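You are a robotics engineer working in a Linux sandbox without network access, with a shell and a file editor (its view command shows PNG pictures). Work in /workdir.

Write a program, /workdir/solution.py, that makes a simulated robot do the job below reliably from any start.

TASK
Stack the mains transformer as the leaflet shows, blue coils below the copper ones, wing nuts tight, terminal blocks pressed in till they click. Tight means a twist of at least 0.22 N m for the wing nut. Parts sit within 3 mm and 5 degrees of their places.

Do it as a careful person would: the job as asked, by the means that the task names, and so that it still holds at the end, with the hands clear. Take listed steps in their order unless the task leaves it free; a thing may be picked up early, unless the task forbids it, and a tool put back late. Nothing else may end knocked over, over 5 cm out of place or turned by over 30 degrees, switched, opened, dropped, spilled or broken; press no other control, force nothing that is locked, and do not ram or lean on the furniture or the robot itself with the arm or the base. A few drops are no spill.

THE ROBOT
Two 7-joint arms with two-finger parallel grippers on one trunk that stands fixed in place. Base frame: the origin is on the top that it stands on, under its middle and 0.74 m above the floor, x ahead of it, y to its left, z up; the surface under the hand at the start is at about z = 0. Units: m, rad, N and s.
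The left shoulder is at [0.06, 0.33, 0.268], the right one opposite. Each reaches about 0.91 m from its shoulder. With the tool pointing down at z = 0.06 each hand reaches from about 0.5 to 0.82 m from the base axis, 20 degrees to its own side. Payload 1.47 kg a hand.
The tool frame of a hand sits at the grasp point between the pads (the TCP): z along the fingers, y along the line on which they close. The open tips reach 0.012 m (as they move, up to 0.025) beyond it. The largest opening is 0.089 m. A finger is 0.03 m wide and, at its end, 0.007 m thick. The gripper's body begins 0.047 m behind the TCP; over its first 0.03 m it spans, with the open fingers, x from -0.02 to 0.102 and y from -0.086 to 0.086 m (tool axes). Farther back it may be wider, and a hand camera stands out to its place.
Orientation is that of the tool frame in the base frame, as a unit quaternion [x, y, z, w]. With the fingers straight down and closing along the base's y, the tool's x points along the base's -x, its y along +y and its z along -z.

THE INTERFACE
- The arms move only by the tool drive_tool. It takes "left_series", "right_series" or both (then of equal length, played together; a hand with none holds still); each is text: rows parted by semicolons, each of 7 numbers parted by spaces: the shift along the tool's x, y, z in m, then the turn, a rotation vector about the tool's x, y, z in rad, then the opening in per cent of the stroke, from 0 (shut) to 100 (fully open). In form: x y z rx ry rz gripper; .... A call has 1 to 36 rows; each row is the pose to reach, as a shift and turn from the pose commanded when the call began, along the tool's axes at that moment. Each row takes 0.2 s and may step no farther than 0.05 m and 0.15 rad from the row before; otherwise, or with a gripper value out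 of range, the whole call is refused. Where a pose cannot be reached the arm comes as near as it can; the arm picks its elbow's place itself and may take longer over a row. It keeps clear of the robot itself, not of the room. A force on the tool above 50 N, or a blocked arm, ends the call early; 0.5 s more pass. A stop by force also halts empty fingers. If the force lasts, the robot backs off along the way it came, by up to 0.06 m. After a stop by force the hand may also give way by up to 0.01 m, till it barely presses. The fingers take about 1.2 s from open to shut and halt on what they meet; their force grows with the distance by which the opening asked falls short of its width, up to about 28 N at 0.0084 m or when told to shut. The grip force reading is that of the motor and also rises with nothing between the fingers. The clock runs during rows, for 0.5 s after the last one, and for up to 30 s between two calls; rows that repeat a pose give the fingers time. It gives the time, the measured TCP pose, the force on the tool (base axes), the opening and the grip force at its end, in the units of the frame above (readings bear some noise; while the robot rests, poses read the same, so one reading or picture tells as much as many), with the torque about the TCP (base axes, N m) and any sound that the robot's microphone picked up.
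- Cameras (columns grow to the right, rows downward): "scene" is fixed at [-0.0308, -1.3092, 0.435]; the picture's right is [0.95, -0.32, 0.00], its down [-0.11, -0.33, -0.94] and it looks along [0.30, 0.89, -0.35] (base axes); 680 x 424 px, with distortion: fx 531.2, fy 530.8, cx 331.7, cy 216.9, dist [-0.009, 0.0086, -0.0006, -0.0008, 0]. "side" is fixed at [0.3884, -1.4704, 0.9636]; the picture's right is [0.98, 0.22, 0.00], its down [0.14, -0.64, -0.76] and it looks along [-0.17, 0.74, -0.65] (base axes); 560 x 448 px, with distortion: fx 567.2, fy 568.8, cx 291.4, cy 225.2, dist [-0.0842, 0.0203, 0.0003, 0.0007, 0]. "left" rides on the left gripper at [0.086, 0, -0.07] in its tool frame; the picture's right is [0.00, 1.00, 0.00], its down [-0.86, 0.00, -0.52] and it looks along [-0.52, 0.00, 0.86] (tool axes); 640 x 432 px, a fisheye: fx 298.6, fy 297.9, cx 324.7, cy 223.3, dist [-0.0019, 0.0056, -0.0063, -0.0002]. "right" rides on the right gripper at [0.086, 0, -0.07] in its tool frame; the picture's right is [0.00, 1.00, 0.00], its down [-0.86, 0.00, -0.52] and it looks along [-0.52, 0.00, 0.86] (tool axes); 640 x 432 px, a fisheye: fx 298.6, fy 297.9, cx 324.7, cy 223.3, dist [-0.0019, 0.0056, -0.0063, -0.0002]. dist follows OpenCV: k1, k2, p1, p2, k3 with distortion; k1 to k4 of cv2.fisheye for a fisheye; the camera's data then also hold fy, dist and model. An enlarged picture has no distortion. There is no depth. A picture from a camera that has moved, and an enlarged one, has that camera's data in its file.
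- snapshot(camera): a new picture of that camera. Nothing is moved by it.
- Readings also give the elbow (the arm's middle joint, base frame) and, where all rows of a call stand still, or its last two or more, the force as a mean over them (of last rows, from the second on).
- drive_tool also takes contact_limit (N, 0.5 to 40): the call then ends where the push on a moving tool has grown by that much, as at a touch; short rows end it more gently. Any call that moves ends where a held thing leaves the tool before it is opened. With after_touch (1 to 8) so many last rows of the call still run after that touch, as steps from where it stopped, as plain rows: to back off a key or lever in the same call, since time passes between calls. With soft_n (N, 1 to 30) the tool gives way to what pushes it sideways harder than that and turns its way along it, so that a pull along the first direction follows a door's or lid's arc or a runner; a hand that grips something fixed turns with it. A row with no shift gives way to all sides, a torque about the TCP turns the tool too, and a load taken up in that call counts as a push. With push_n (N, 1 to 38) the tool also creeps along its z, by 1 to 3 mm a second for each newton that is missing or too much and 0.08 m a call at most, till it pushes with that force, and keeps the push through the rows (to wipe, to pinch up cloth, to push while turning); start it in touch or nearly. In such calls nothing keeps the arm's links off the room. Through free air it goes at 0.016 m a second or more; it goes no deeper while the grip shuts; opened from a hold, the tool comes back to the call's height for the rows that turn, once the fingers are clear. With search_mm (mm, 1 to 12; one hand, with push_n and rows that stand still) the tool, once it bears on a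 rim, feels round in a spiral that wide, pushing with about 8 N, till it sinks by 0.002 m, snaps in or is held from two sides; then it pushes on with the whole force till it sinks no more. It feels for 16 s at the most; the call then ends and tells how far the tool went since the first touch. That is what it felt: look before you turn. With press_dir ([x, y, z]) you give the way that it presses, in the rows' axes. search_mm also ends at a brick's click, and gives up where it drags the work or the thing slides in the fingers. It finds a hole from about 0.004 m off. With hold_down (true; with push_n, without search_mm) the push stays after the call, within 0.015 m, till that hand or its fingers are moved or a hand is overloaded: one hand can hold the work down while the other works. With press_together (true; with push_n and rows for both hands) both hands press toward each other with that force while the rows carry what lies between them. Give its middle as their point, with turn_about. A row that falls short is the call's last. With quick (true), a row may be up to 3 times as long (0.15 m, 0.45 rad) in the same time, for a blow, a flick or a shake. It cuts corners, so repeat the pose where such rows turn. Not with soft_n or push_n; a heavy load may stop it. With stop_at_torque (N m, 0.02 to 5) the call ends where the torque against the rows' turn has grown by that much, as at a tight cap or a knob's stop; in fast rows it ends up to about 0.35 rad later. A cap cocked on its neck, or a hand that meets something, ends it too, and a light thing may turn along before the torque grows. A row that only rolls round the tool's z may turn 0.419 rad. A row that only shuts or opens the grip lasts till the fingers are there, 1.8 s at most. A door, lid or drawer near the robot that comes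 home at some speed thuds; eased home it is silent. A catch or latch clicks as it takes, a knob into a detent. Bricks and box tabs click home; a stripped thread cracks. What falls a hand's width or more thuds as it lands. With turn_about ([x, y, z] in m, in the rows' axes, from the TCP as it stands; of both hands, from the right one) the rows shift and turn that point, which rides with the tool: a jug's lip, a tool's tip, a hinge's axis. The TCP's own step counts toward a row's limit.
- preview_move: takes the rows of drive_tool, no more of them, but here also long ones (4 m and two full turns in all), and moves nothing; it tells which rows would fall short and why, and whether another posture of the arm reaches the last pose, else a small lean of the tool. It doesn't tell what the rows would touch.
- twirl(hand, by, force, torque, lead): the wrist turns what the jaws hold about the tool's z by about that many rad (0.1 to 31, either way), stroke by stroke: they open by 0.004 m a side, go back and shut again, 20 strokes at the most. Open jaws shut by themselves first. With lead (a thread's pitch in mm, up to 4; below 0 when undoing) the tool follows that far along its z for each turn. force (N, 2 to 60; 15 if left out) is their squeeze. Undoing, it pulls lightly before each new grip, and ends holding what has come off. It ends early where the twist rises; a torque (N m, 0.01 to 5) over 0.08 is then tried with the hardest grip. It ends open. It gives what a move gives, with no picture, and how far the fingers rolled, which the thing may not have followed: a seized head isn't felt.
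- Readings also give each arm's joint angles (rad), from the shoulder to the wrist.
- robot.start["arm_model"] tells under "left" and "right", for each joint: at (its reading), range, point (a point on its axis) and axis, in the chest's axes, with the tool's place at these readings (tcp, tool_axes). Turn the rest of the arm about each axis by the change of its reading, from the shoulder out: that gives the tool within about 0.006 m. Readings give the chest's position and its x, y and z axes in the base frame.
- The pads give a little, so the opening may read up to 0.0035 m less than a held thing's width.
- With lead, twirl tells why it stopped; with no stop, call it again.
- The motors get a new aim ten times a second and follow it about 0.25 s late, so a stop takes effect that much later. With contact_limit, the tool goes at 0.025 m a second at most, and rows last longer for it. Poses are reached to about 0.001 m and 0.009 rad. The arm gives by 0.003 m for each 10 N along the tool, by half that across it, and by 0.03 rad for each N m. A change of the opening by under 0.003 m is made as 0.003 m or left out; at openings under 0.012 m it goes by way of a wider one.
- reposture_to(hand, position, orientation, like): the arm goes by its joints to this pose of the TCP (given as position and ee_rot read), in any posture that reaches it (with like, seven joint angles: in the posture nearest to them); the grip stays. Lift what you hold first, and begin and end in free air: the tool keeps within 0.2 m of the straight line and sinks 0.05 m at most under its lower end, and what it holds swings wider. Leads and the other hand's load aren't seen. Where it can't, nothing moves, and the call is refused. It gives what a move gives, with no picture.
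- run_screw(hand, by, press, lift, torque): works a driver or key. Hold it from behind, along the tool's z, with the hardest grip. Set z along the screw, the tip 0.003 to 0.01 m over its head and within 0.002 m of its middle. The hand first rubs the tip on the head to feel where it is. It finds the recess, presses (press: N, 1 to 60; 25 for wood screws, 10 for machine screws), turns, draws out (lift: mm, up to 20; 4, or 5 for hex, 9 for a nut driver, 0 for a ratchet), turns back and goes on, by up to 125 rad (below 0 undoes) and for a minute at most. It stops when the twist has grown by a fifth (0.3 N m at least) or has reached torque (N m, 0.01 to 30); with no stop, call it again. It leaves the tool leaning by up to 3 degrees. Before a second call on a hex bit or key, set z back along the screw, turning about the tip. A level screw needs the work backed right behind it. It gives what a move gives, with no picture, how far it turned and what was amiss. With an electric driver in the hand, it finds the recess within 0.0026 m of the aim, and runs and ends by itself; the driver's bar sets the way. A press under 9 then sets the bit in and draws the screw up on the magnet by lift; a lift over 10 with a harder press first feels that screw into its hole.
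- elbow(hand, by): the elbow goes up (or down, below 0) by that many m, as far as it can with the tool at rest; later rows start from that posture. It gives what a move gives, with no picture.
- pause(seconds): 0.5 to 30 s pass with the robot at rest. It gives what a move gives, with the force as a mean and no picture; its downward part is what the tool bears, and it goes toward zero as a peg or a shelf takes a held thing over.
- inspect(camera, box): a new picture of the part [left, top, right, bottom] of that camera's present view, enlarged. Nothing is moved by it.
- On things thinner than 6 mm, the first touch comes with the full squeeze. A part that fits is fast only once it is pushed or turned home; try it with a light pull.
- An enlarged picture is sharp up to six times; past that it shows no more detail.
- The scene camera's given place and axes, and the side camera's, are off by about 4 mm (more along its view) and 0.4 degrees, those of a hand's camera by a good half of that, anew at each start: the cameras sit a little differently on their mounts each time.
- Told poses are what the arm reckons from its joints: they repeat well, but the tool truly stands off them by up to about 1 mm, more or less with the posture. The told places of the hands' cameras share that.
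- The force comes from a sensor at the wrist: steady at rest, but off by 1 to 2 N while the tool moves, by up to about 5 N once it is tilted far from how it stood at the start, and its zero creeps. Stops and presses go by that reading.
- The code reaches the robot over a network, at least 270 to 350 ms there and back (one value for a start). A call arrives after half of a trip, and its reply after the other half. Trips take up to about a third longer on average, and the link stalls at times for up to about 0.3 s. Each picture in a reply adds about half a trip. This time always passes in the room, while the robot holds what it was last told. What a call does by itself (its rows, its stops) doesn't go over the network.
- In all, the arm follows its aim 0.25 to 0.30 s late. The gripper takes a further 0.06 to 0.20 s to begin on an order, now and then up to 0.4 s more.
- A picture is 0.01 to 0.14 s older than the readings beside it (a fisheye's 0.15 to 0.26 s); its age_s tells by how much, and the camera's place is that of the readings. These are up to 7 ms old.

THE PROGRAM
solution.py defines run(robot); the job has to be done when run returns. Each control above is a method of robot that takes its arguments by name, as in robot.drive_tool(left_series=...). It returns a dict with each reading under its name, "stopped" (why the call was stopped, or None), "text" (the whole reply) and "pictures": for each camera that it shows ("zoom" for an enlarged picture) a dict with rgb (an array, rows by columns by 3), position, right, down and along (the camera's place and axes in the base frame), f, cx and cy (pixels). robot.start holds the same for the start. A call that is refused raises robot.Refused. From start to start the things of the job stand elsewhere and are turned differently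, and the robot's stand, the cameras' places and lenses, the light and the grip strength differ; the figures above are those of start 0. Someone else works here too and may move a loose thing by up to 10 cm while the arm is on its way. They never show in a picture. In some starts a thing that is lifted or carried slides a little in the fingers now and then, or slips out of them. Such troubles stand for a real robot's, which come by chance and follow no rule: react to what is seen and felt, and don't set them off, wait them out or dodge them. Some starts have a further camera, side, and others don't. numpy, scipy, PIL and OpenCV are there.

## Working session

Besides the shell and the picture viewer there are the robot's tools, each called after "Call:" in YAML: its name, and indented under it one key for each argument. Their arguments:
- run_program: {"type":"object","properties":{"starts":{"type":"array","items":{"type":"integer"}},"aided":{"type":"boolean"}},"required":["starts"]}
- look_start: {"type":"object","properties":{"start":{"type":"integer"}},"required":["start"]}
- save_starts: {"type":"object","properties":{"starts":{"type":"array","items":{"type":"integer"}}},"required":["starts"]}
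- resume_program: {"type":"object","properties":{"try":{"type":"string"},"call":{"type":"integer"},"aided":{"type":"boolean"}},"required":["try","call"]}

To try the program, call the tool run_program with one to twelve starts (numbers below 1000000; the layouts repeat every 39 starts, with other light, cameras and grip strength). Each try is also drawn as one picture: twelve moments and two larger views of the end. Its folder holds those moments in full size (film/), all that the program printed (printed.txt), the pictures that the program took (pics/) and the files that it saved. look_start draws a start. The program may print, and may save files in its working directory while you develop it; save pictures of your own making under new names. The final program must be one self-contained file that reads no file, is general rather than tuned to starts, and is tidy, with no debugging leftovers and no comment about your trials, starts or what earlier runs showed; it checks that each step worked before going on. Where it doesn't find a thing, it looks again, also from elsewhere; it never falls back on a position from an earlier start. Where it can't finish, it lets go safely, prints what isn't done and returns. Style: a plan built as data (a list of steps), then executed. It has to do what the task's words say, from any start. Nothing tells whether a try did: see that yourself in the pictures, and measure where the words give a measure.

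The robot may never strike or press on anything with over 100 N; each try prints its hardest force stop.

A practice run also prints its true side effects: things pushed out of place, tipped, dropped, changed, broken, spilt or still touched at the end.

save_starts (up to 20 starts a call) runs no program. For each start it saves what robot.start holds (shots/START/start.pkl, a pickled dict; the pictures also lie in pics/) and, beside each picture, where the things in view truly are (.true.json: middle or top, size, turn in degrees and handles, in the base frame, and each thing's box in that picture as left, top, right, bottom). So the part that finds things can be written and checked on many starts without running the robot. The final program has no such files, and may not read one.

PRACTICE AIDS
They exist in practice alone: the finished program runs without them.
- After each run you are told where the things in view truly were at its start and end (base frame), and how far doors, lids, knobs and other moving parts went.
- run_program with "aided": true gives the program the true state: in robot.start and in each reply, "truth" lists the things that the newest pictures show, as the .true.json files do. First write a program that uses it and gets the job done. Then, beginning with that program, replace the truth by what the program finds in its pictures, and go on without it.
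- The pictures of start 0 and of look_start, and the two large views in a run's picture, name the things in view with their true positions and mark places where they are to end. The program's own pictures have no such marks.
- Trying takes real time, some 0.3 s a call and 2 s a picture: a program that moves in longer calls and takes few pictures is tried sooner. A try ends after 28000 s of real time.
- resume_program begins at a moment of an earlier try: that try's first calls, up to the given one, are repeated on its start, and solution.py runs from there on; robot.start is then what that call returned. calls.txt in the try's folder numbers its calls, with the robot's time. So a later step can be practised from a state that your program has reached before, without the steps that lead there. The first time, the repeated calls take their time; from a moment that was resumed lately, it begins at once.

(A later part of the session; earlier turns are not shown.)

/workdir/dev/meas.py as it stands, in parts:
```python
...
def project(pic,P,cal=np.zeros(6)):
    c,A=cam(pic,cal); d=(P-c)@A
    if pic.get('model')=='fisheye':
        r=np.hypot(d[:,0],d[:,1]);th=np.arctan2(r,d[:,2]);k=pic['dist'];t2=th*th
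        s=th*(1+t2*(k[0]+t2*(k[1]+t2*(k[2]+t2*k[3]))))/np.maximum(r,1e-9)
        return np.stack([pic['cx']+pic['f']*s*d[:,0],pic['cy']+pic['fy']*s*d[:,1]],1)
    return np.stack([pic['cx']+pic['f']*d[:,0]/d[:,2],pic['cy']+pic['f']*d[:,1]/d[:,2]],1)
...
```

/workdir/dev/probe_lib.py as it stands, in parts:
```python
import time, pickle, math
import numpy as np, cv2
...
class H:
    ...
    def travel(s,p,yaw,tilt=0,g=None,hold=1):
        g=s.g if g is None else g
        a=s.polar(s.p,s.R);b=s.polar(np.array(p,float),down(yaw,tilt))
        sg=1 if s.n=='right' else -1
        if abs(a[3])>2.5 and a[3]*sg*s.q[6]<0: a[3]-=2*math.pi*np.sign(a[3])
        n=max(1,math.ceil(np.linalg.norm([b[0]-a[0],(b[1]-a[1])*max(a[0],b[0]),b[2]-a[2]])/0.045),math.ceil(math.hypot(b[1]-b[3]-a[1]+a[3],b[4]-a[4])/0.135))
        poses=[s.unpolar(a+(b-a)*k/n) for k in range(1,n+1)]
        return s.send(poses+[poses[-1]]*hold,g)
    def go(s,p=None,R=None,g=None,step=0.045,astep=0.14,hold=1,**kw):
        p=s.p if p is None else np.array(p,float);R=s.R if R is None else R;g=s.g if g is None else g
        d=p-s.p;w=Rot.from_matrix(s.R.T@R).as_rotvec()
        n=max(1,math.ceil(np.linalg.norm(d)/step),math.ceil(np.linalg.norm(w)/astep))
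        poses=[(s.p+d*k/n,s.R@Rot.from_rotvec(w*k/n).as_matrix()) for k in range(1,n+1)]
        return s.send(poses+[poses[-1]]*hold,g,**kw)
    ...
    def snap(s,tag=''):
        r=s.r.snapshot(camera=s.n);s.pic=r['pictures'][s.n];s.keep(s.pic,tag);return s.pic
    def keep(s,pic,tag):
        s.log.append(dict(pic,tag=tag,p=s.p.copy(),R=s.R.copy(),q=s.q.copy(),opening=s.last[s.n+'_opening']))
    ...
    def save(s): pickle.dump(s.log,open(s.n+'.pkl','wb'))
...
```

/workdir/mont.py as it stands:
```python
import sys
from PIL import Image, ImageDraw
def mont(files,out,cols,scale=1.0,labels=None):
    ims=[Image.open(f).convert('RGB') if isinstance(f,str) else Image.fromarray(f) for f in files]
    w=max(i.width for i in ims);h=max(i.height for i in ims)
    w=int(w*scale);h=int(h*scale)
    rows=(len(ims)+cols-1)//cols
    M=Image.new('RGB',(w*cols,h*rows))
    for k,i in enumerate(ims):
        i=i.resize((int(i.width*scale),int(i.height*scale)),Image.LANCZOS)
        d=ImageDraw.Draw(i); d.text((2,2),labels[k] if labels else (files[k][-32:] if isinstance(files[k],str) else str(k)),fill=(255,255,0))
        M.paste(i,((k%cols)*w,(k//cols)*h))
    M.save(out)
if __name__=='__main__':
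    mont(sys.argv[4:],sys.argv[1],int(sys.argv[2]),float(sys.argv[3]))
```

```bash
cd /workdir; grep -E "^touch" runs/006_start1/printed.txt | cut -c1-75,150-300;  grep -E "^-?[01](\.[0-9])? 0\." runs/006_start1/printed.txt | sed 's/right hand would fall short//' | cut -c1-150; python3 - <<'E'
import pickle,sys
sys.path+=['dev']
from meas import *
from mont import mont
L=pickle.load(open('runs/006_start1/right.pkl','rb'))
ims=[]
for p in L:
    if p['tag'][:4] in('side','fron'):
        a,b=np.meshgrid(np.arange(-120,120,.4),np.arange(-170,40,.4))
        T=np.stack([a,0*a,b] if p['tag'][0]=='s' else [0*a,a,b],-1).reshape(-1,3)*1e-3
        u=project(p,T@p['R'].T+p['p']).reshape(*a.shape,2).astype(np.float32)
        im=cv2.remap(p['rgb'],u[...,0],u[...,1],cv2.INTER_LINEAR); im=(255*(im/255.)**.6).astype(np.uint8)
        for k in range(-120,120,20): cv2.line(im,(int((k+120)/.4),0),(int((k+120)/.4),600),(0,255,0) if k else (255,0,0),1)
        for k in range(-160,40,20): cv2.line(im,(0,int((k+170)/.4)),(600,int((k+170)/.4)),(0,255,0) if k else (255,0,0),1)
        ims.append(im);print(p['tag'],p['opening'])
mont(ims,'pics/m1.png',3)
E
```

```text
touch0 right clk 31.8 stopped in row 6 (right hand): the force on the tool line, as far along as the tool got p [ 0.2805 -0.7003  0.0274] err [0. 0. 0.] [0. 0. 0.] q [-1.1   0.25  0.06  2.4  -0.03  0.49 -0.51] F [0.4, 0.2, 0.0
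touch20 right clk 36.7 stopped in row 5 (right hand): the force on the tool line, as far along as the tool got p [ 0.2806 -0.6993  0.0292] err [0. 0. 0.] [0. 0. 0.] q [-1.1   0.24  0.06  2.4  -0.03  0.49 -0.51] F [0.3, 0.0, 0.
touch45 right clk 41.5 stopped in row 6 (right hand): the force on the tool line, as far along as the tool got p [ 0.2795 -0.7003  0.0283] err [0. 0. 0.] [0. 0. 0.] q [-1.1   0.25  0.06  2.4  -0.03  0.49 -0.51] F [0.2, 0.2, 0.
touch70 right clk 46.6 stopped in row 7 (right hand): the force on the tool line, as far along as the tool got p [ 0.2795 -0.6998  0.0246] err [0. 0. 0.] [0. 0. 0.] q [-1.09  0.26  0.05  2.4  -0.03  0.48 -0.51] F [0.1, 0.3, 0.
touch100 right clk 52.9 stopped in row 12 (right hand): the force on the to's line, as far along as the tool got p [ 0.2794 -0.7     0.0164] err [0. 0. 0.] [0. 0. 0.] q [-1.09  0.28  0.05  2.4  -0.03  0.46 -0.51] F [0.1, 0.1, 
0 0.08 : row 2, 3 (row 2: joint 2, 4 at its end (1 is at the shoulder); short by 0.034 m and 0.0 rad; no clear posture reaches the last pose from here
0 0.11 : row 2, 3 (row 2: joint 2, 4 at its end (1 is at the shoulder); short by 0.008 m and 0.0 rad; no clear posture reaches the last pose from here
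0 0.14 : row 3 (row 3: joint 2, 4 at its end (1 is at the shoulder); short by 0.049 m and 0.0 rad; another posture of the arm reaches the last pose)
0 0.17 : row 3 (row 3: the arm would meet the robot's body; short by 0.031 m and 0.0 rad; another posture of the arm reaches the last pose)
0 0.2 every row is in reach
-0.3 0.08 : row 3 (row 3: the arm would meet the robot's body; short by 0.048 m and 0.0 rad; no clear posture reaches the last pose from here; it does
-0.3 0.11 every row is in reach
-0.3 0.14 every row is in reach
-0.3 0.17 every row is in reach
-0.3 0.2 every row is in reach
-0.6 0.08 : row 3 (row 3: the arm would meet the robot's body; short by 0.018 m and 0.0 rad; another posture of the arm reaches the last pose)
-0.6 0.11 every row is in reach
-0.6 0.14 every row is in reach
-0.6 0.17 every row is in reach
-0.6 0.2 every row is in reach
-0.9 0.08 : row 3 (row 3: the arm would meet the robot's body; short by 0.018 m and 0.0 rad; no clear posture reaches the last pose from here; it does
-0.9 0.11 every row is in reach
-0.9 0.14 every row is in reach
-0.9 0.17 every row is in reach
-0.9 0.2 every row is in reach
-1.2 0.08 : row 3 (row 3: the arm would meet the robot's body; short by 0.012 m and 0.0 rad; no clear posture reaches the last pose from here; it does
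-1.2 0.11 every row is in reach
-1.2 0.14 every row is in reach
-1.2 0.17 every row is in reach
-1.2 0.2 every row is in reach
0.4 0.08 : row 2, 3 (row 2: joint 4 at its end (1 is at the shoulder); short by 0.145 m and 0.0 rad; no clear posture reaches the last pose from here)
0.4 0.11 : row 2, 3 (row 2: joint 2, 4 at its end (1 is at the shoulder); short by 0.114 m and 0.0 rad; no clear posture reaches the last pose from he
0.4 0.14 : row 2, 3 (row 2: joint 4 at its end (1 is at the shoulder); short by 0.091 m and 0.0 rad; no clear posture reaches the last pose from here;
0.4 0.17 : row 2, 3 (row 2: joint 4 at its end (1 is at the shoulder); short by 0.064 m and 0.0 rad; no clear posture reaches the last pose from here;
0.4 0.2 : row 2, 3 (row 2: joint 4 at its end (1 is at the shoulder); short by 0.066 m and 0.0 rad; no clear posture reaches the last pose from here; 
side100 0.0887
side0 0.0
front100 0.0887
front62 0.0548
front30 0.0267
front0 0.0
```

View /workdir/pics/m1.png

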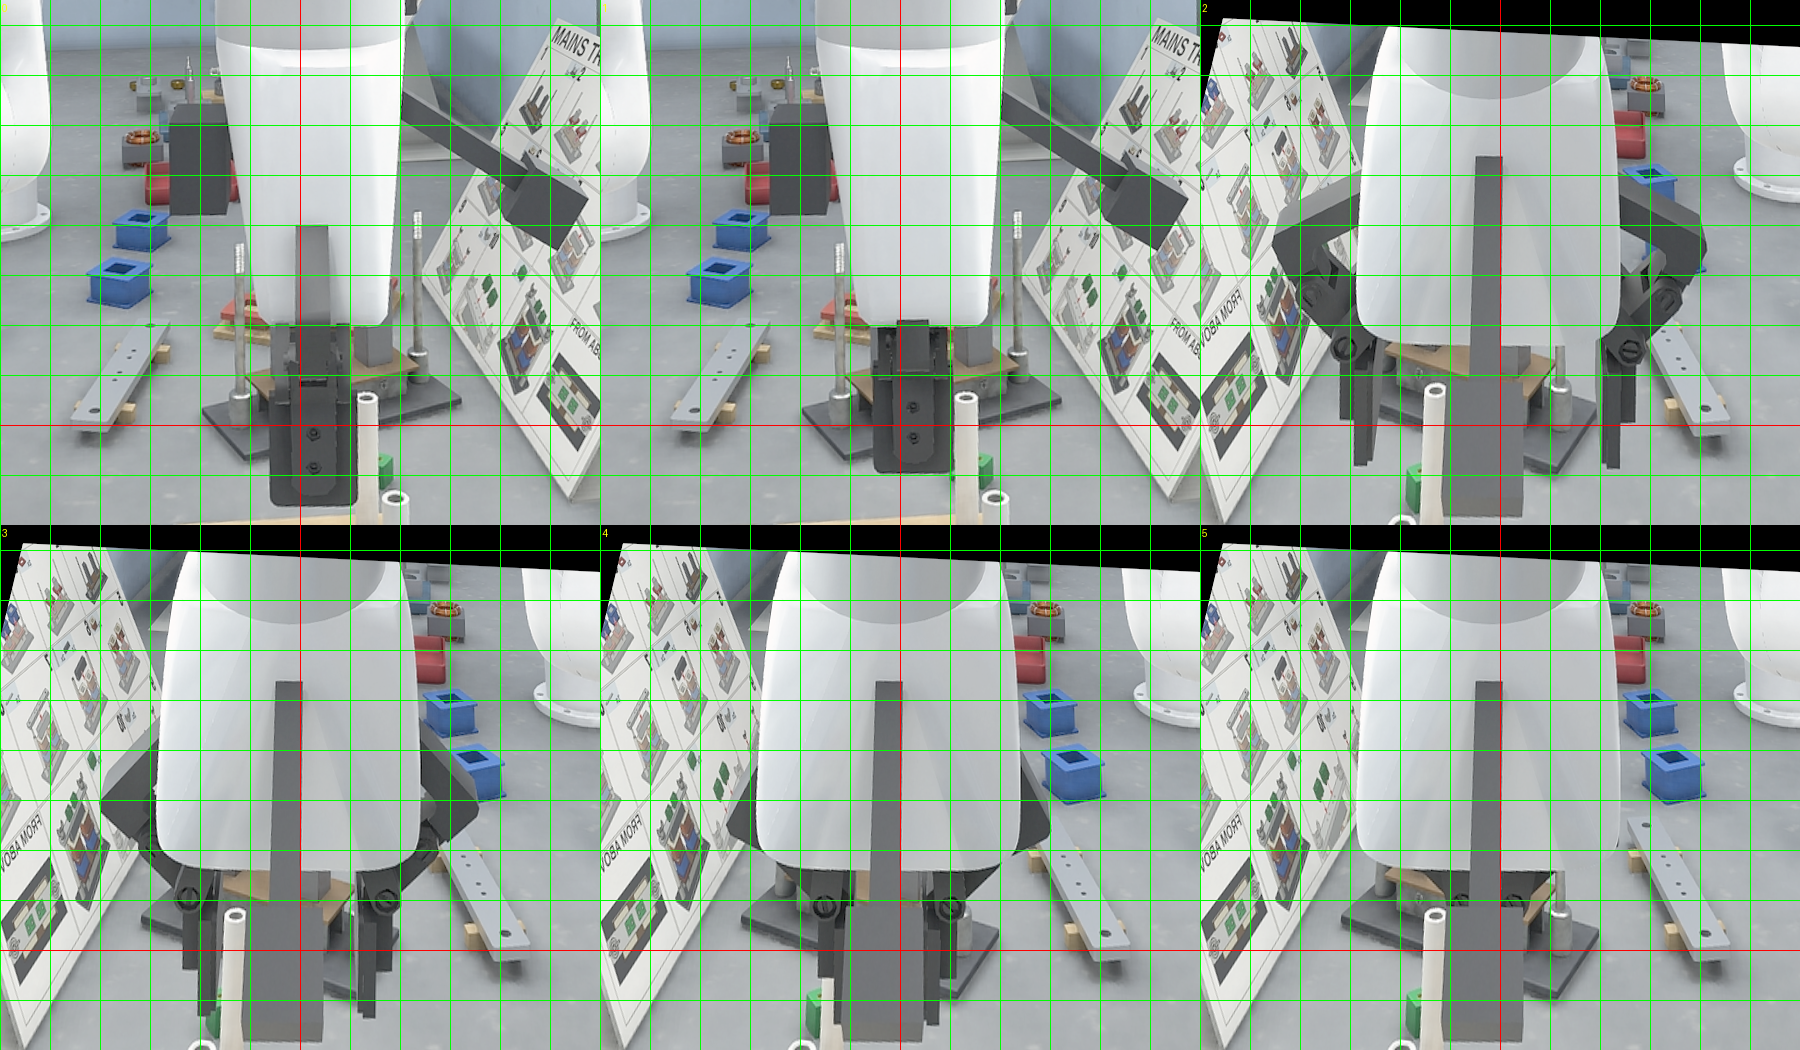

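```bash
cd /workdir; grep -E "^touch0" runs/006_start1/printed.txt | cut -c1-400; grep -A3 -E "^touch0" runs/006_start1/printed.txt | tail -3| cut -c1-400;  grep -B1 -A1 -E "^touch" runs/006_start1/printed.txt | grep -oE "grew[^;]*;|F \[[^]]*\]|op [0-9.]* " | tr '\n' ' '; python3 - <<'E'
import pickle,sys
sys.path+=['dev']
from meas import *
from mont import mont
L=pickle.load(open('runs/006_start1/right.pkl','rb'))
mont([(255*(p['rgb']/255.)**.6).astype(np.uint8) for p in L if p['tag'][:4]=='fing'],'pics/m1.png',4,0.75)
E
```

```text
touch0 right clk 31.8 stopped in row 6 (right hand): the force on the tool changed by as much as was asked; the commanded pose now lies on the row's line, as far along as the tool got p [ 0.2805 -0.7003  0.0274] err [0. 0. 0.] [0. 0. 0.] q [-1.1   0.25  0.06  2.4  -0.03  0.49 -0.51] F [0.4, 0.2, 0.0] T [-0.02, 0.07, 0.0] op 0.0 19.5 {'stopped in row 6 (right hand)': "the force on the tool changed 
clock: 31.8
left_position: [0.4635, -0.0044, 0.3108]
left_ee_rot: [0.0, 1.0, -0.001, 0.001]
F [0.3, -0.1, 0.0] op 0.0  F [0.4, 0.2, 0.0] op 0.0  F [0.3, 0.0, 0.0] op 0.018  F [0.3, 0.0, 0.4] op 0.018  F [0.0, -0.1, -0.1] op 0.018  F [0.2, 0.0, -0.1] op 0.04  F [0.2, 0.2, 0.8] op 0.04  F [0.1, -0.2, -0.2] op 0.04  F [0.0, -0.1, -0.2] op 0.062  F [0.1, 0.3, 0.8] op 0.062  F [0.1, -0.1, -0.1] op 0.062  F [0.2, 0.1, -0.1] op 0.0887  F [0.1, 0.1, 0.5] op 0.0887  F [0.3, -0.1, -0.1] op 0.0887  
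```

View /workdir/pics/m1.png

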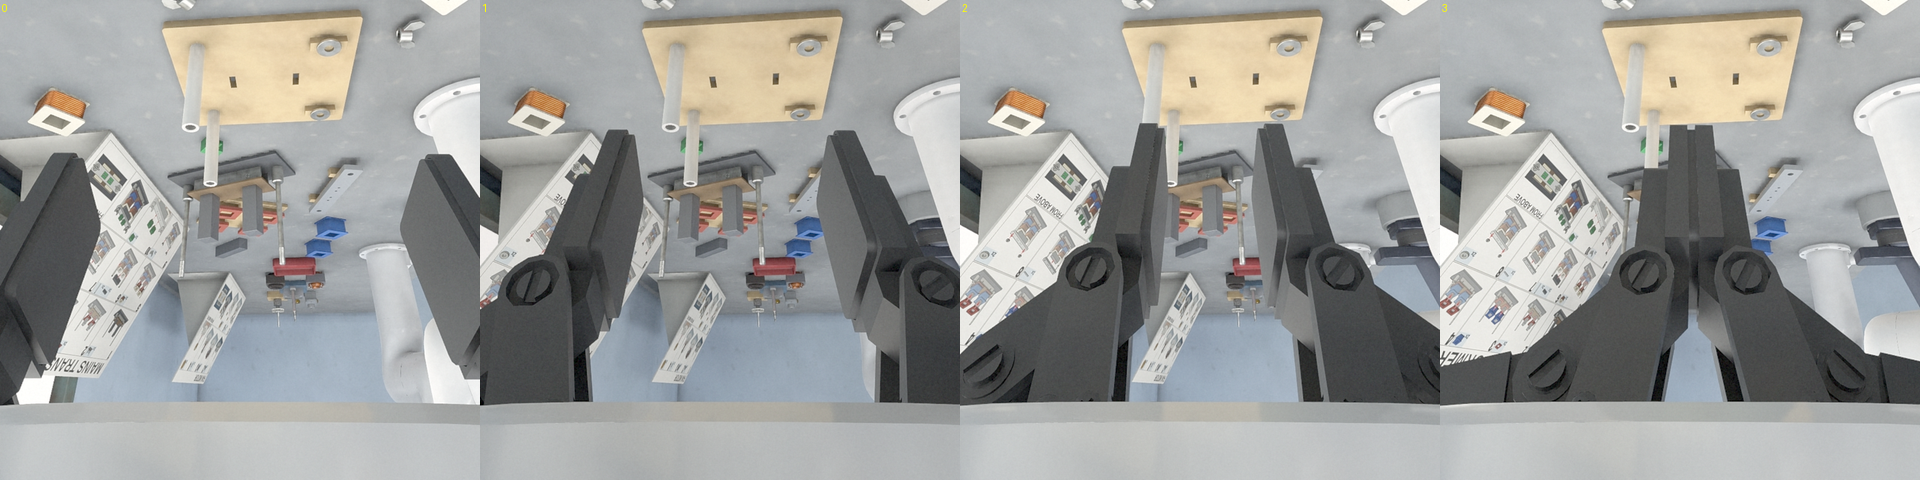

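```bash
cd /workdir; sed -i 's/^import time, pickle, math/import time, pickle, math\nLOG=open("log.txt","w")\ndef print(*a): LOG.write(" ".join(str(x) for x in a)+"\\n"); LOG.flush()/' dev/probe_lib.py; cat dev/probe_lib.py > solution.py; cat >> solution.py <<'E'
def run(robot):
    h=H(robot,'right'); l=H(robot,'left')
    sc=robot.start['pictures']['scene']
    try:
        for a,sg in ((h,-1),(l,1)):
            a.go([a.p[0],a.p[1],0.38])
        l.travel([0.36,0.40,0.38],0,0.26)
        for y,x in((-0.8,.33),(-0.55,.33),(-0.3,.36),(-0.05,.33)):
            h.travel([x,y,0.38],0,0.26);h.snap('survey')
            h.keep(robot.inspect(camera='right',box=[184,10,464,290])['pictures']['zoom'],'surveyz')
        h.travel([0.28,-0.45,0.40],-0.5,0)
        for y,x in((0.40,.36),(0.17,.33)):
            l.travel([x,y,0.38],0,0.26);l.snap('survey')
            l.keep(robot.inspect(camera='left',box=[184,10,464,290])['pictures']['zoom'],'surveyz')
        P=np.array(robot.start['truth'][0]['centre'])
        d=P-sc['position'];x,y,z=d@sc['right'],d@sc['down'],d@sc['along']
        u,v=sc['cx']+sc['f']*x/z,sc['cy']+sc['f']*y/z;w=sc['f']*.2/z/2
        H_,W_=sc['rgb'].shape[:2]
        r=robot.inspect(camera='scene',box=[int(np.clip(u-w*1.6,0,W_)),int(np.clip(v-w,0,H_)),int(np.clip(u+w*1.6,0,W_)),int(np.clip(v+w,0,H_))]);h.keep(r['pictures']['zoom'],'coreside')
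    finally:
        h.save();l.save();pickle.dump(robot.start['truth'],open('truth.pkl','wb'))
E
```

```text
(no output)
```

Call:
run_program:
  starts: [0,3,4,6,7,8,9,13]
  aided: true

```text
start 0: the program ran to its end; ended at 37 s after 23 calls; force stops 0; side effects: none; picture: runs/007_start0/film.png
truly, at the start (base frame, m): transformer core middle [0.422, -0.393, 0.075], turned 94.0 degrees; iron yoke middle [0.138, -0.065, 0.012], turned -20.0 degrees; clamp bar middle [0.186, -0.334, 0.016], turned -110.0 degrees; fibre spacer middle [0.337, -0.035, 0.02], turned -117.0 degrees; primary coil middle [0.51, 0.037, 0.014], turned 101.0 degrees; fibre spacer middle [0.299, -0.11, 0.02], turned -117.0 degrees; secondary coil middle [0.374, -0.798, 0.014], turned 50.0 degrees; stud sleeve middle [0.297, -0.556, 0.057], turned -99.0 degrees; steel washer middle [0.168, -0.535, 0.02], turned -99.0 degrees; fibre spacer middle [0.412, -0.073, 0.02], turned -117.0 degrees; primary coil middle [0.083, -0.224, 0.014], turned -27.0 degrees; fibre spacer middle [0.374, -0.148, 0.02], turned -117.0 degrees; secondary coil middle [0.167, -0.792, 0.014], turned -158.0 degrees; stud sleeve middle [0.277, -0.675, 0.057], turned -99.0 degrees; steel washer middle [0.149, -0.653, 0.02], turned -99.0 degrees; wing nut middle [0.281, -0.266, 0.008], turned -124.0 degrees
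truly, at the end (base frame, m): transformer core middle [0.422, -0.393, 0.075], turned 94.0 degrees; iron yoke middle [0.138, -0.065, 0.012], turned -20.0 degrees; clamp bar middle [0.186, -0.334, 0.016], turned -110.0 degrees; fibre spacer middle [0.337, -0.035, 0.02], turned -117.0 degrees; primary coil middle [0.51, 0.037, 0.014], turned 101.0 degrees; fibre spacer middle [0.299, -0.11, 0.02], turned -117.0 degrees; secondary coil middle [0.374, -0.798, 0.014], turned 50.0 degrees; stud sleeve middle [0.297, -0.556, 0.057], turned -99.0 degrees; steel washer middle [0.168, -0.535, 0.02], turned -99.0 degrees; fibre spacer middle [0.412, -0.073, 0.02], turned -117.0 degrees; primary coil middle [0.083, -0.224, 0.014], turned -27.0 degrees; fibre spacer middle [0.374, -0.148, 0.02], turned -117.0 degrees; secondary coil middle [0.167, -0.792, 0.014], turned -158.0 degrees; stud sleeve middle [0.277, -0.675, 0.057], turned -99.0 degrees; steel washer middle [0.149, -0.653, 0.02], turned -99.0 degrees; wing nut middle [0.281, -0.266, 0.008], turned -124.0 degrees

start 3: the program ran to its end; ended at 35 s after 23 calls; force stops 0; side effects: none; picture: runs/007_start3/film.png
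truly, at the start (base frame, m): transformer core middle [0.333, -0.433, 0.075], turned 98.0 degrees; iron yoke middle [0.439, -0.544, 0.012], turned 86.0 degrees; clamp bar middle [0.209, -0.429, 0.016], turned -92.0 degrees; fibre spacer middle [0.204, -0.153, 0.02], turned -113.0 degrees; primary coil middle [0.305, -0.057, 0.014], turned 101.0 degrees; fibre spacer middle [0.171, -0.23, 0.02], turned -113.0 degrees; secondary coil middle [0.033, -0.74, 0.014], turned -154.0 degrees; stud sleeve middle [0.387, -0.651, 0.057], turned -86.0 degrees; steel washer middle [0.258, -0.659, 0.02], turned -86.0 degrees; fibre spacer middle [0.281, -0.186, 0.02], turned -113.0 degrees; primary coil middle [0.187, -0.041, 0.014], turned 84.0 degrees; fibre spacer middle [0.248, -0.264, 0.02], turned -113.0 degrees; secondary coil middle [0.087, -0.652, 0.014], turned -143.0 degrees; stud sleeve middle [0.395, -0.771, 0.057], turned -86.0 degrees; steel washer middle [0.265, -0.779, 0.02], turned -86.0 degrees; wing nut middle [0.241, -0.902, 0.008], turned 30.0 degrees
truly, at the end (base frame, m): transformer core middle [0.333, -0.433, 0.075], turned 98.0 degrees; iron yoke middle [0.439, -0.544, 0.012], turned 86.0 degrees; clamp bar middle [0.209, -0.429, 0.016], turned -92.0 degrees; fibre spacer middle [0.204, -0.153, 0.02], turned -113.0 degrees; primary coil middle [0.305, -0.057, 0.014], turned 101.0 degrees; fibre spacer middle [0.171, -0.23, 0.02], turned -113.0 degrees; secondary coil middle [0.033, -0.74, 0.014], turned -154.0 degrees; stud sleeve middle [0.387, -0.651, 0.057], turned -86.0 degrees; steel washer middle [0.258, -0.659, 0.02], turned -86.0 degrees; fibre spacer middle [0.281, -0.186, 0.02], turned -113.0 degrees; primary coil middle [0.187, -0.041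, 0.014], turned 84.0 degrees; fibre spacer middle [0.248, -0.264, 0.02], turned -113.0 degrees; secondary coil middle [0.087, -0.652, 0.014], turned -143.0 degrees; stud sleeve middle [0.395, -0.771, 0.057], turned -86.0 degrees; steel washer middle [0.265, -0.779, 0.02], turned -86.0 degrees; wing nut middle [0.241, -0.902, 0.008], turned 30.0 degrees

start 4: the program ran to its end; ended at 36 s after 23 calls; force stops 0; side effects: none; picture: runs/007_start4/film.png
truly, at the start (base frame, m): transformer core middle [0.328, -0.074, 0.075], turned -80.0 degrees; iron yoke middle [0.419, -0.131, 0.012], turned 85.0 degrees; clamp bar middle [0.195, -0.048, 0.016], turned -94.0 degrees; fibre spacer middle [0.332, 0.166, 0.02], turned -88.0 degrees; primary coil middle [0.117, 0.164, 0.014], turned 4.0 degrees; fibre spacer middle [0.336, 0.082, 0.02], turned -88.0 degrees; secondary coil middle [0.112, -0.415, 0.014], turned -77.0 degrees; stud sleeve middle [0.403, -0.269, 0.057], turned -91.0 degrees; steel washer middle [0.274, -0.266, 0.02], turned -91.0 degrees; fibre spacer middle [0.416, 0.17, 0.02], turned -88.0 degrees; primary coil middle [0.482, 0.296, 0.014], turned -38.0 degrees; fibre spacer middle [0.42, 0.086, 0.02], turned -88.0 degrees; secondary coil middle [0.079, -0.228, 0.014], turned -83.0 degrees; stud sleeve middle [0.401, -0.389, 0.057], turned -91.0 degrees; steel washer middle [0.271, -0.386, 0.02], turned -91.0 degrees; wing nut middle [0.142, -0.177, 0.008], turned -85.0 degrees
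truly, at the end (base frame, m): transformer core middle [0.328, -0.074, 0.075], turned -80.0 degrees; iron yoke middle [0.419, -0.131, 0.012], turned 85.0 degrees; clamp bar middle [0.195, -0.048, 0.016], turned -94.0 degrees; fibre spacer middle [0.332, 0.166, 0.02], turned -88.0 degrees; primary coil middle [0.117, 0.164, 0.014], turned 4.0 degrees; fibre spacer middle [0.336, 0.082, 0.02], turned -88.0 degrees; secondary coil middle [0.112, -0.415, 0.014], turned -77.0 degrees; stud sleeve middle [0.403, -0.269, 0.057], turned -91.0 degrees; steel washer middle [0.274, -0.266, 0.02], turned -91.0 degrees; fibre spacer middle [0.416, 0.17, 0.02], turned -88.0 degrees; primary coil middle [0.482, 0.296, 0.014], turned -38.0 degrees; fibre spacer middle [0.42, 0.086, 0.02], turned -88.0 degrees; secondary coil middle [0.079, -0.228, 0.014], turned -83.0 degrees; stud sleeve middle [0.401, -0.389, 0.057], turned -91.0 degrees; steel washer middle [0.271, -0.386, 0.02], turned -91.0 degrees; wing nut middle [0.142, -0.177, 0.008], turned -85.0 degrees

start 6: the program ran to its end; ended at 36 s after 23 calls; force stops 0; side effects: none; picture: runs/007_start6/film.png
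truly, at the start (base frame, m): transformer core middle [0.37, -0.293, 0.075], turned 10.0 degrees; iron yoke middle [0.424, -0.106, 0.012], turned -86.0 degrees; clamp bar middle [0.216, -0.241, 0.016], turned -99.0 degrees; fibre spacer middle [0.249, -0.011, 0.02], turned -86.0 degrees; primary coil middle [0.129, -0.069, 0.014], turned 73.0 degrees; fibre spacer middle [0.255, -0.094, 0.02], turned -86.0 degrees; secondary coil middle [0.139, -0.486, 0.014], turned -44.0 degrees; stud sleeve middle [0.388, -0.45, 0.057], turned -103.0 degrees; steel washer middle [0.261, -0.421, 0.02], turned -103.0 degrees; fibre spacer middle [0.333, -0.005, 0.02], turned -86.0 degrees; primary coil middle [0.356, 0.167, 0.014], turned -84.0 degrees; fibre spacer middle [0.339, -0.089, 0.02], turned -86.0 degrees; secondary coil middle [0.496, -0.675, 0.014], turned -91.0 degrees; stud sleeve middle [0.36, -0.567, 0.057], turned -103.0 degrees; steel washer middle [0.234, -0.538, 0.02], turned -103.0 degrees; wing nut middle [0.405, -0.641, 0.008], turned -28.0 degrees
truly, at the end (base frame, m): transformer core middle [0.37, -0.293, 0.075], turned 10.0 degrees; iron yoke middle [0.424, -0.106, 0.012], turned -86.0 degrees; clamp bar middle [0.216, -0.241, 0.016], turned -99.0 degrees; fibre spacer middle [0.249, -0.011, 0.02], turned -86.0 degrees; primary coil middle [0.129, -0.069, 0.014], turned 73.0 degrees; fibre spacer middle [0.255, -0.094, 0.02], turned -86.0 degrees; secondary coil middle [0.139, -0.486, 0.014], turned -44.0 degrees; stud sleeve middle [0.388, -0.45, 0.057], turned -103.0 degrees; steel washer middle [0.261, -0.421, 0.02], turned -103.0 degrees; fibre spacer middle [0.333, -0.005, 0.02], turned -86.0 degrees; primary coil middle [0.356, 0.167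, 0.014], turned -84.0 degrees; fibre spacer middle [0.339, -0.089, 0.02], turned -86.0 degrees; secondary coil middle [0.496, -0.675, 0.014], turned -91.0 degrees; stud sleeve middle [0.36, -0.567, 0.057], turned -103.0 degrees; steel washer middle [0.234, -0.538, 0.02], turned -103.0 degrees; wing nut middle [0.405, -0.641, 0.008], turned -28.0 degrees

start 7: the program ran to its end; ended at 36 s after 23 calls; force stops 0; side effects: none; picture: runs/007_start7/film.png
truly, at the start (base frame, m): transformer core middle [0.388, -0.074, 0.075], turned -169.0 degrees; iron yoke middle [0.437, 0.377, 0.012], turned -14.0 degrees; clamp bar middle [0.212, 0.041, 0.016], turned -103.0 degrees; fibre spacer middle [0.329, 0.146, 0.02], turned -91.0 degrees; primary coil middle [0.382, 0.283, 0.014], turned 37.0 degrees; fibre spacer middle [0.327, 0.062, 0.02], turned -91.0 degrees; secondary coil middle [0.187, -0.444, 0.014], turned 143.0 degrees; stud sleeve middle [0.448, -0.271, 0.057], turned -107.0 degrees; steel washer middle [0.324, -0.233, 0.02], turned -107.0 degrees; fibre spacer middle [0.413, 0.144, 0.02], turned -91.0 degrees; primary coil middle [0.195, 0.288, 0.014], turned 30.0 degrees; fibre spacer middle [0.411, 0.06, 0.02], turned -91.0 degrees; secondary coil middle [0.164, -0.168, 0.014], turned -177.0 degrees; stud sleeve middle [0.414, -0.386, 0.057], turned -107.0 degrees; steel washer middle [0.289, -0.348, 0.02], turned -107.0 degrees; wing nut middle [0.295, -0.462, 0.008], turned 164.0 degrees
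truly, at the end (base frame, m): transformer core middle [0.388, -0.074, 0.075], turned -169.0 degrees; iron yoke middle [0.437, 0.377, 0.012], turned -14.0 degrees; clamp bar middle [0.212, 0.041, 0.016], turned -103.0 degrees; fibre spacer middle [0.329, 0.146, 0.02], turned -91.0 degrees; primary coil middle [0.382, 0.283, 0.014], turned 37.0 degrees; fibre spacer middle [0.327, 0.062, 0.02], turned -91.0 degrees; secondary coil middle [0.187, -0.444, 0.014], turned 143.0 degrees; stud sleeve middle [0.448, -0.271, 0.057], turned -107.0 degrees; steel washer middle [0.324, -0.233, 0.02], turned -107.0 degrees; fibre spacer middle [0.413, 0.144, 0.02], turned -91.0 degrees; primary coil middle [0.195, 0.288, 0.014], turned 30.0 degrees; fibre spacer middle [0.411, 0.06, 0.02], turned -91.0 degrees; secondary coil middle [0.164, -0.168, 0.014], turned -177.0 degrees; stud sleeve middle [0.414, -0.386, 0.057], turned -107.0 degrees; steel washer middle [0.289, -0.348, 0.02], turned -107.0 degrees; wing nut middle [0.295, -0.462, 0.008], turned 164.0 degrees

start 8: the program ran to its end; ended at 37 s after 23 calls; force stops 0; side effects: none; picture: runs/007_start8/film.png
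truly, at the start (base frame, m): transformer core middle [0.405, 0.098, 0.075], turned 66.0 degrees; iron yoke middle [0.095, 0.174, 0.012], turned -112.0 degrees; clamp bar middle [0.24, 0.113, 0.016], turned -126.0 degrees; fibre spacer middle [0.196, 0.367, 0.02], turned -97.0 degrees; primary coil middle [0.26, 0.451, 0.014], turned 86.0 degrees; fibre spacer middle [0.186, 0.284, 0.02], turned -97.0 degrees; secondary coil middle [0.461, -0.13, 0.014], turned 97.0 degrees; stud sleeve middle [0.378, -0.068, 0.057], turned -94.0 degrees; steel washer middle [0.248, -0.06, 0.02], turned -94.0 degrees; fibre spacer middle [0.28, 0.357, 0.02], turned -97.0 degrees; primary coil middle [0.39, 0.347, 0.014], turned -131.0 degrees; fibre spacer middle [0.269, 0.273, 0.02], turned -97.0 degrees; secondary coil middle [0.259, -0.294, 0.014], turned -64.0 degrees; stud sleeve middle [0.37, -0.188, 0.057], turned -94.0 degrees; steel washer middle [0.241, -0.179, 0.02], turned -94.0 degrees; wing nut middle [0.243, -0.365, 0.008], turned 105.0 degrees
truly, at the end (base frame, m): transformer core middle [0.405, 0.098, 0.075], turned 66.0 degrees; iron yoke middle [0.095, 0.174, 0.012], turned -112.0 degrees; clamp bar middle [0.24, 0.113, 0.016], turned -126.0 degrees; fibre spacer middle [0.196, 0.367, 0.02], turned -97.0 degrees; primary coil middle [0.26, 0.451, 0.014], turned 86.0 degrees; fibre spacer middle [0.186, 0.284, 0.02], turned -97.0 degrees; secondary coil middle [0.461, -0.13, 0.014], turned 97.0 degrees; stud sleeve middle [0.378, -0.068, 0.057], turned -94.0 degrees; steel washer middle [0.248, -0.06, 0.02], turned -94.0 degrees; fibre spacer middle [0.28, 0.357, 0.02], turned -97.0 degrees; primary coil middle [0.39, 0.347, 0.014], turned -131.0 degrees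; fibre spacer middle [0.269, 0.273, 0.02], turned -97.0 degrees; secondary coil middle [0.259, -0.294, 0.014], turned -64.0 degrees; stud sleeve middle [0.37, -0.188, 0.057], turned -94.0 degrees; steel washer middle [0.241, -0.179, 0.02], turned -94.0 degrees; wing nut middle [0.243, -0.365, 0.008], turned 105.0 degrees

start 9: the program ran to its end; ended at 37 s after 23 calls; force stops 0; side effects: none; picture: runs/007_start9/film.png
truly, at the start (base frame, m): transformer core middle [0.374, -0.289, 0.075], turned -134.0 degrees; iron yoke middle [0.398, 0.145, 0.012], turned 135.0 degrees; clamp bar middle [0.213, -0.306, 0.016], turned -88.0 degrees; fibre spacer middle [0.373, 0.029, 0.02], turned -98.0 degrees; primary coil middle [0.258, 0.152, 0.014], turned -14.0 degrees; fibre spacer middle [0.362, -0.054, 0.02], turned -98.0 degrees; secondary coil middle [0.118, -0.483, 0.014], turned -135.0 degrees; stud sleeve middle [0.452, -0.492, 0.057], turned -111.0 degrees; steel washer middle [0.33, -0.447, 0.02], turned -111.0 degrees; fibre spacer middle [0.456, 0.018, 0.02], turned -98.0 degrees; primary coil middle [0.14, -0.069, 0.014], turned -121.0 degrees; fibre spacer middle [0.445, -0.065, 0.02], turned -98.0 degrees; secondary coil middle [0.397, -0.698, 0.014], turned 136.0 degrees; stud sleeve middle [0.41, -0.605, 0.057], turned -111.0 degrees; steel washer middle [0.288, -0.559, 0.02], turned -111.0 degrees; wing nut middle [0.168, -0.137, 0.008], turned -157.0 degrees
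truly, at the end (base frame, m): transformer core middle [0.374, -0.289, 0.075], turned -134.0 degrees; iron yoke middle [0.398, 0.145, 0.012], turned 135.0 degrees; clamp bar middle [0.213, -0.306, 0.016], turned -88.0 degrees; fibre spacer middle [0.373, 0.029, 0.02], turned -98.0 degrees; primary coil middle [0.258, 0.152, 0.014], turned -14.0 degrees; fibre spacer middle [0.362, -0.054, 0.02], turned -98.0 degrees; secondary coil middle [0.118, -0.483, 0.014], turned -135.0 degrees; stud sleeve middle [0.452, -0.492, 0.057], turned -111.0 degrees; steel washer middle [0.33, -0.447, 0.02], turned -111.0 degrees; fibre spacer middle [0.456, 0.018, 0.02], turned -98.0 degrees; primary coil middle [0.14, -0.069, 0.014], turned -121.0 degrees; fibre spacer middle [0.445, -0.065, 0.02], turned -98.0 degrees; secondary coil middle [0.397, -0.698, 0.014], turned 136.0 degrees; stud sleeve middle [0.41, -0.605, 0.057], turned -111.0 degrees; steel washer middle [0.288, -0.559, 0.02], turned -111.0 degrees; wing nut middle [0.168, -0.137, 0.008], turned -157.0 degrees

start 13: the program ran to its end; ended at 37 s after 23 calls; force stops 0; side effects: none; picture: runs/007_start13/film.png
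truly, at the start (base frame, m): transformer core middle [0.37, -0.083, 0.075], turned 7.0 degrees; iron yoke middle [0.451, 0.031, 0.012], turned 33.0 degrees; clamp bar middle [0.224, -0.066, 0.016], turned -94.0 degrees; fibre spacer middle [0.268, 0.207, 0.02], turned -98.0 degrees; primary coil middle [0.142, 0.203, 0.014], turned -127.0 degrees; fibre spacer middle [0.256, 0.123, 0.02], turned -98.0 degrees; secondary coil middle [0.148, -0.418, 0.014], turned 134.0 degrees; stud sleeve middle [0.442, -0.277, 0.057], turned -93.0 degrees; steel washer middle [0.312, -0.269, 0.02], turned -93.0 degrees; fibre spacer middle [0.351, 0.195, 0.02], turned -98.0 degrees; primary coil middle [0.442, 0.223, 0.014], turned 34.0 degrees; fibre spacer middle [0.339, 0.111, 0.02], turned -98.0 degrees; secondary coil middle [0.142, -0.219, 0.014], turned 146.0 degrees; stud sleeve middle [0.435, -0.396, 0.057], turned -93.0 degrees; steel washer middle [0.305, -0.389, 0.02], turned -93.0 degrees; wing nut middle [0.152, 0.014, 0.008], turned -21.0 degrees
truly, at the end (base frame, m): transformer core middle [0.37, -0.083, 0.075], turned 7.0 degrees; iron yoke middle [0.451, 0.031, 0.012], turned 33.0 degrees; clamp bar middle [0.224, -0.066, 0.016], turned -94.0 degrees; fibre spacer middle [0.268, 0.207, 0.02], turned -98.0 degrees; primary coil middle [0.142, 0.203, 0.014], turned -127.0 degrees; fibre spacer middle [0.256, 0.123, 0.02], turned -98.0 degrees; secondary coil middle [0.148, -0.418, 0.014], turned 134.0 degrees; stud sleeve middle [0.442, -0.277, 0.057], turned -93.0 degrees; steel washer middle [0.312, -0.269, 0.02], turned -93.0 degrees; fibre spacer middle [0.351, 0.195, 0.02], turned -98.0 degrees; primary coil middle [0.442, 0.223, 0.014], turned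 34.0 degrees; fibre spacer middle [0.339, 0.111, 0.02], turned -98.0 degrees; secondary coil middle [0.142, -0.219, 0.014], turned 146.0 degrees; stud sleeve middle [0.435, -0.396, 0.057], turned -93.0 degrees; steel washer middle [0.305, -0.389, 0.02], turned -93.0 degrees; wing nut middle [0.152, 0.014, 0.008], turned -21.0 degrees
```

```bash
cd /workdir
python3 - <<'E'
import pickle,sys
sys.path+=['dev']
from meas import *
from mont import mont
ims=[];cs=[]
for s in (3,8):
    L=pickle.load(open(f'runs/007_start{s}/right.pkl','rb'))+pickle.load(open(f'runs/007_start{s}/left.pkl','rb'))
    ims+=[p['rgb'] for p in L if p['tag']=='survey']
mont(ims,'pics/m1.png',3,0.9)
for s in (0,3,4,6,7,8,9,13):
    cs+=[p['rgb'] for p in pickle.load(open(f'runs/007_start{s}/right.pkl','rb')) if p['tag']=='coreside']
mont([(255*(c/255.)**.6).astype(np.uint8) for c in cs],'pics/m2.png',4,0.7)
E
grep -c "" runs/007_start0/log.txt; grep -ho "err [^q]*q [^F]*" runs/007_start0/log.txt
```

```text
10
err [0.  0.3 0.6] [0. 0. 0.] q [-1.38 -0.25 -0.15  1.86 -0.04  1.53  1.62] 
err [0.  0.1 0.1] [0. 0. 0.] q [ 0.78  0.13  0.1   1.44 -0.01  1.56 -2.26] 
err [-0.6 -0.1 -0.1] [ 0.    -0.001 -0.002] q [-0.06 -0.79 -0.13  2.32 -0.05  1.35 -0.17] 
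err [ 0.4  0.5 -0.2] [ 0.002  0.001 -0.002] q [-1.02  0.14 -0.14  1.48  0.26  1.42 -1.19] 
err [-0.3 -0.7 -1.2] [-0.006  0.001 -0.001] q [-0.96 -0.59  0.11  2.2   0.26  1.37 -0.9 ] 
err [-1.2  0.4  1.1] [ 0.004 -0.001  0.001] q [-0.77 -0.98  0.46  2.31  0.5   1.51 -0.42] 
err [-0.4 -0.4  0.5] [ 0.004 -0.003  0.001] q [-0.68 -1.09  0.84  2.02  0.75  1.65  0.1 ] 
err [0.3 0.1 1.1] [-0.002  0.     0.001] q [-1.06 -0.78  0.3   2.14  0.22  1.75 -0.3 ] 
err [ 0.8 -0.6  0. ] [ 0.003  0.001 -0.004] q [-0.06 -0.78 -0.13  2.32 -0.05  1.34 -0.17] 
err [0.5 0.2 0.7] [ 0.    -0.001  0.   ] q [ 0.07 -0.8   0.35  2.28  0.16  1.38  0.34] 
```

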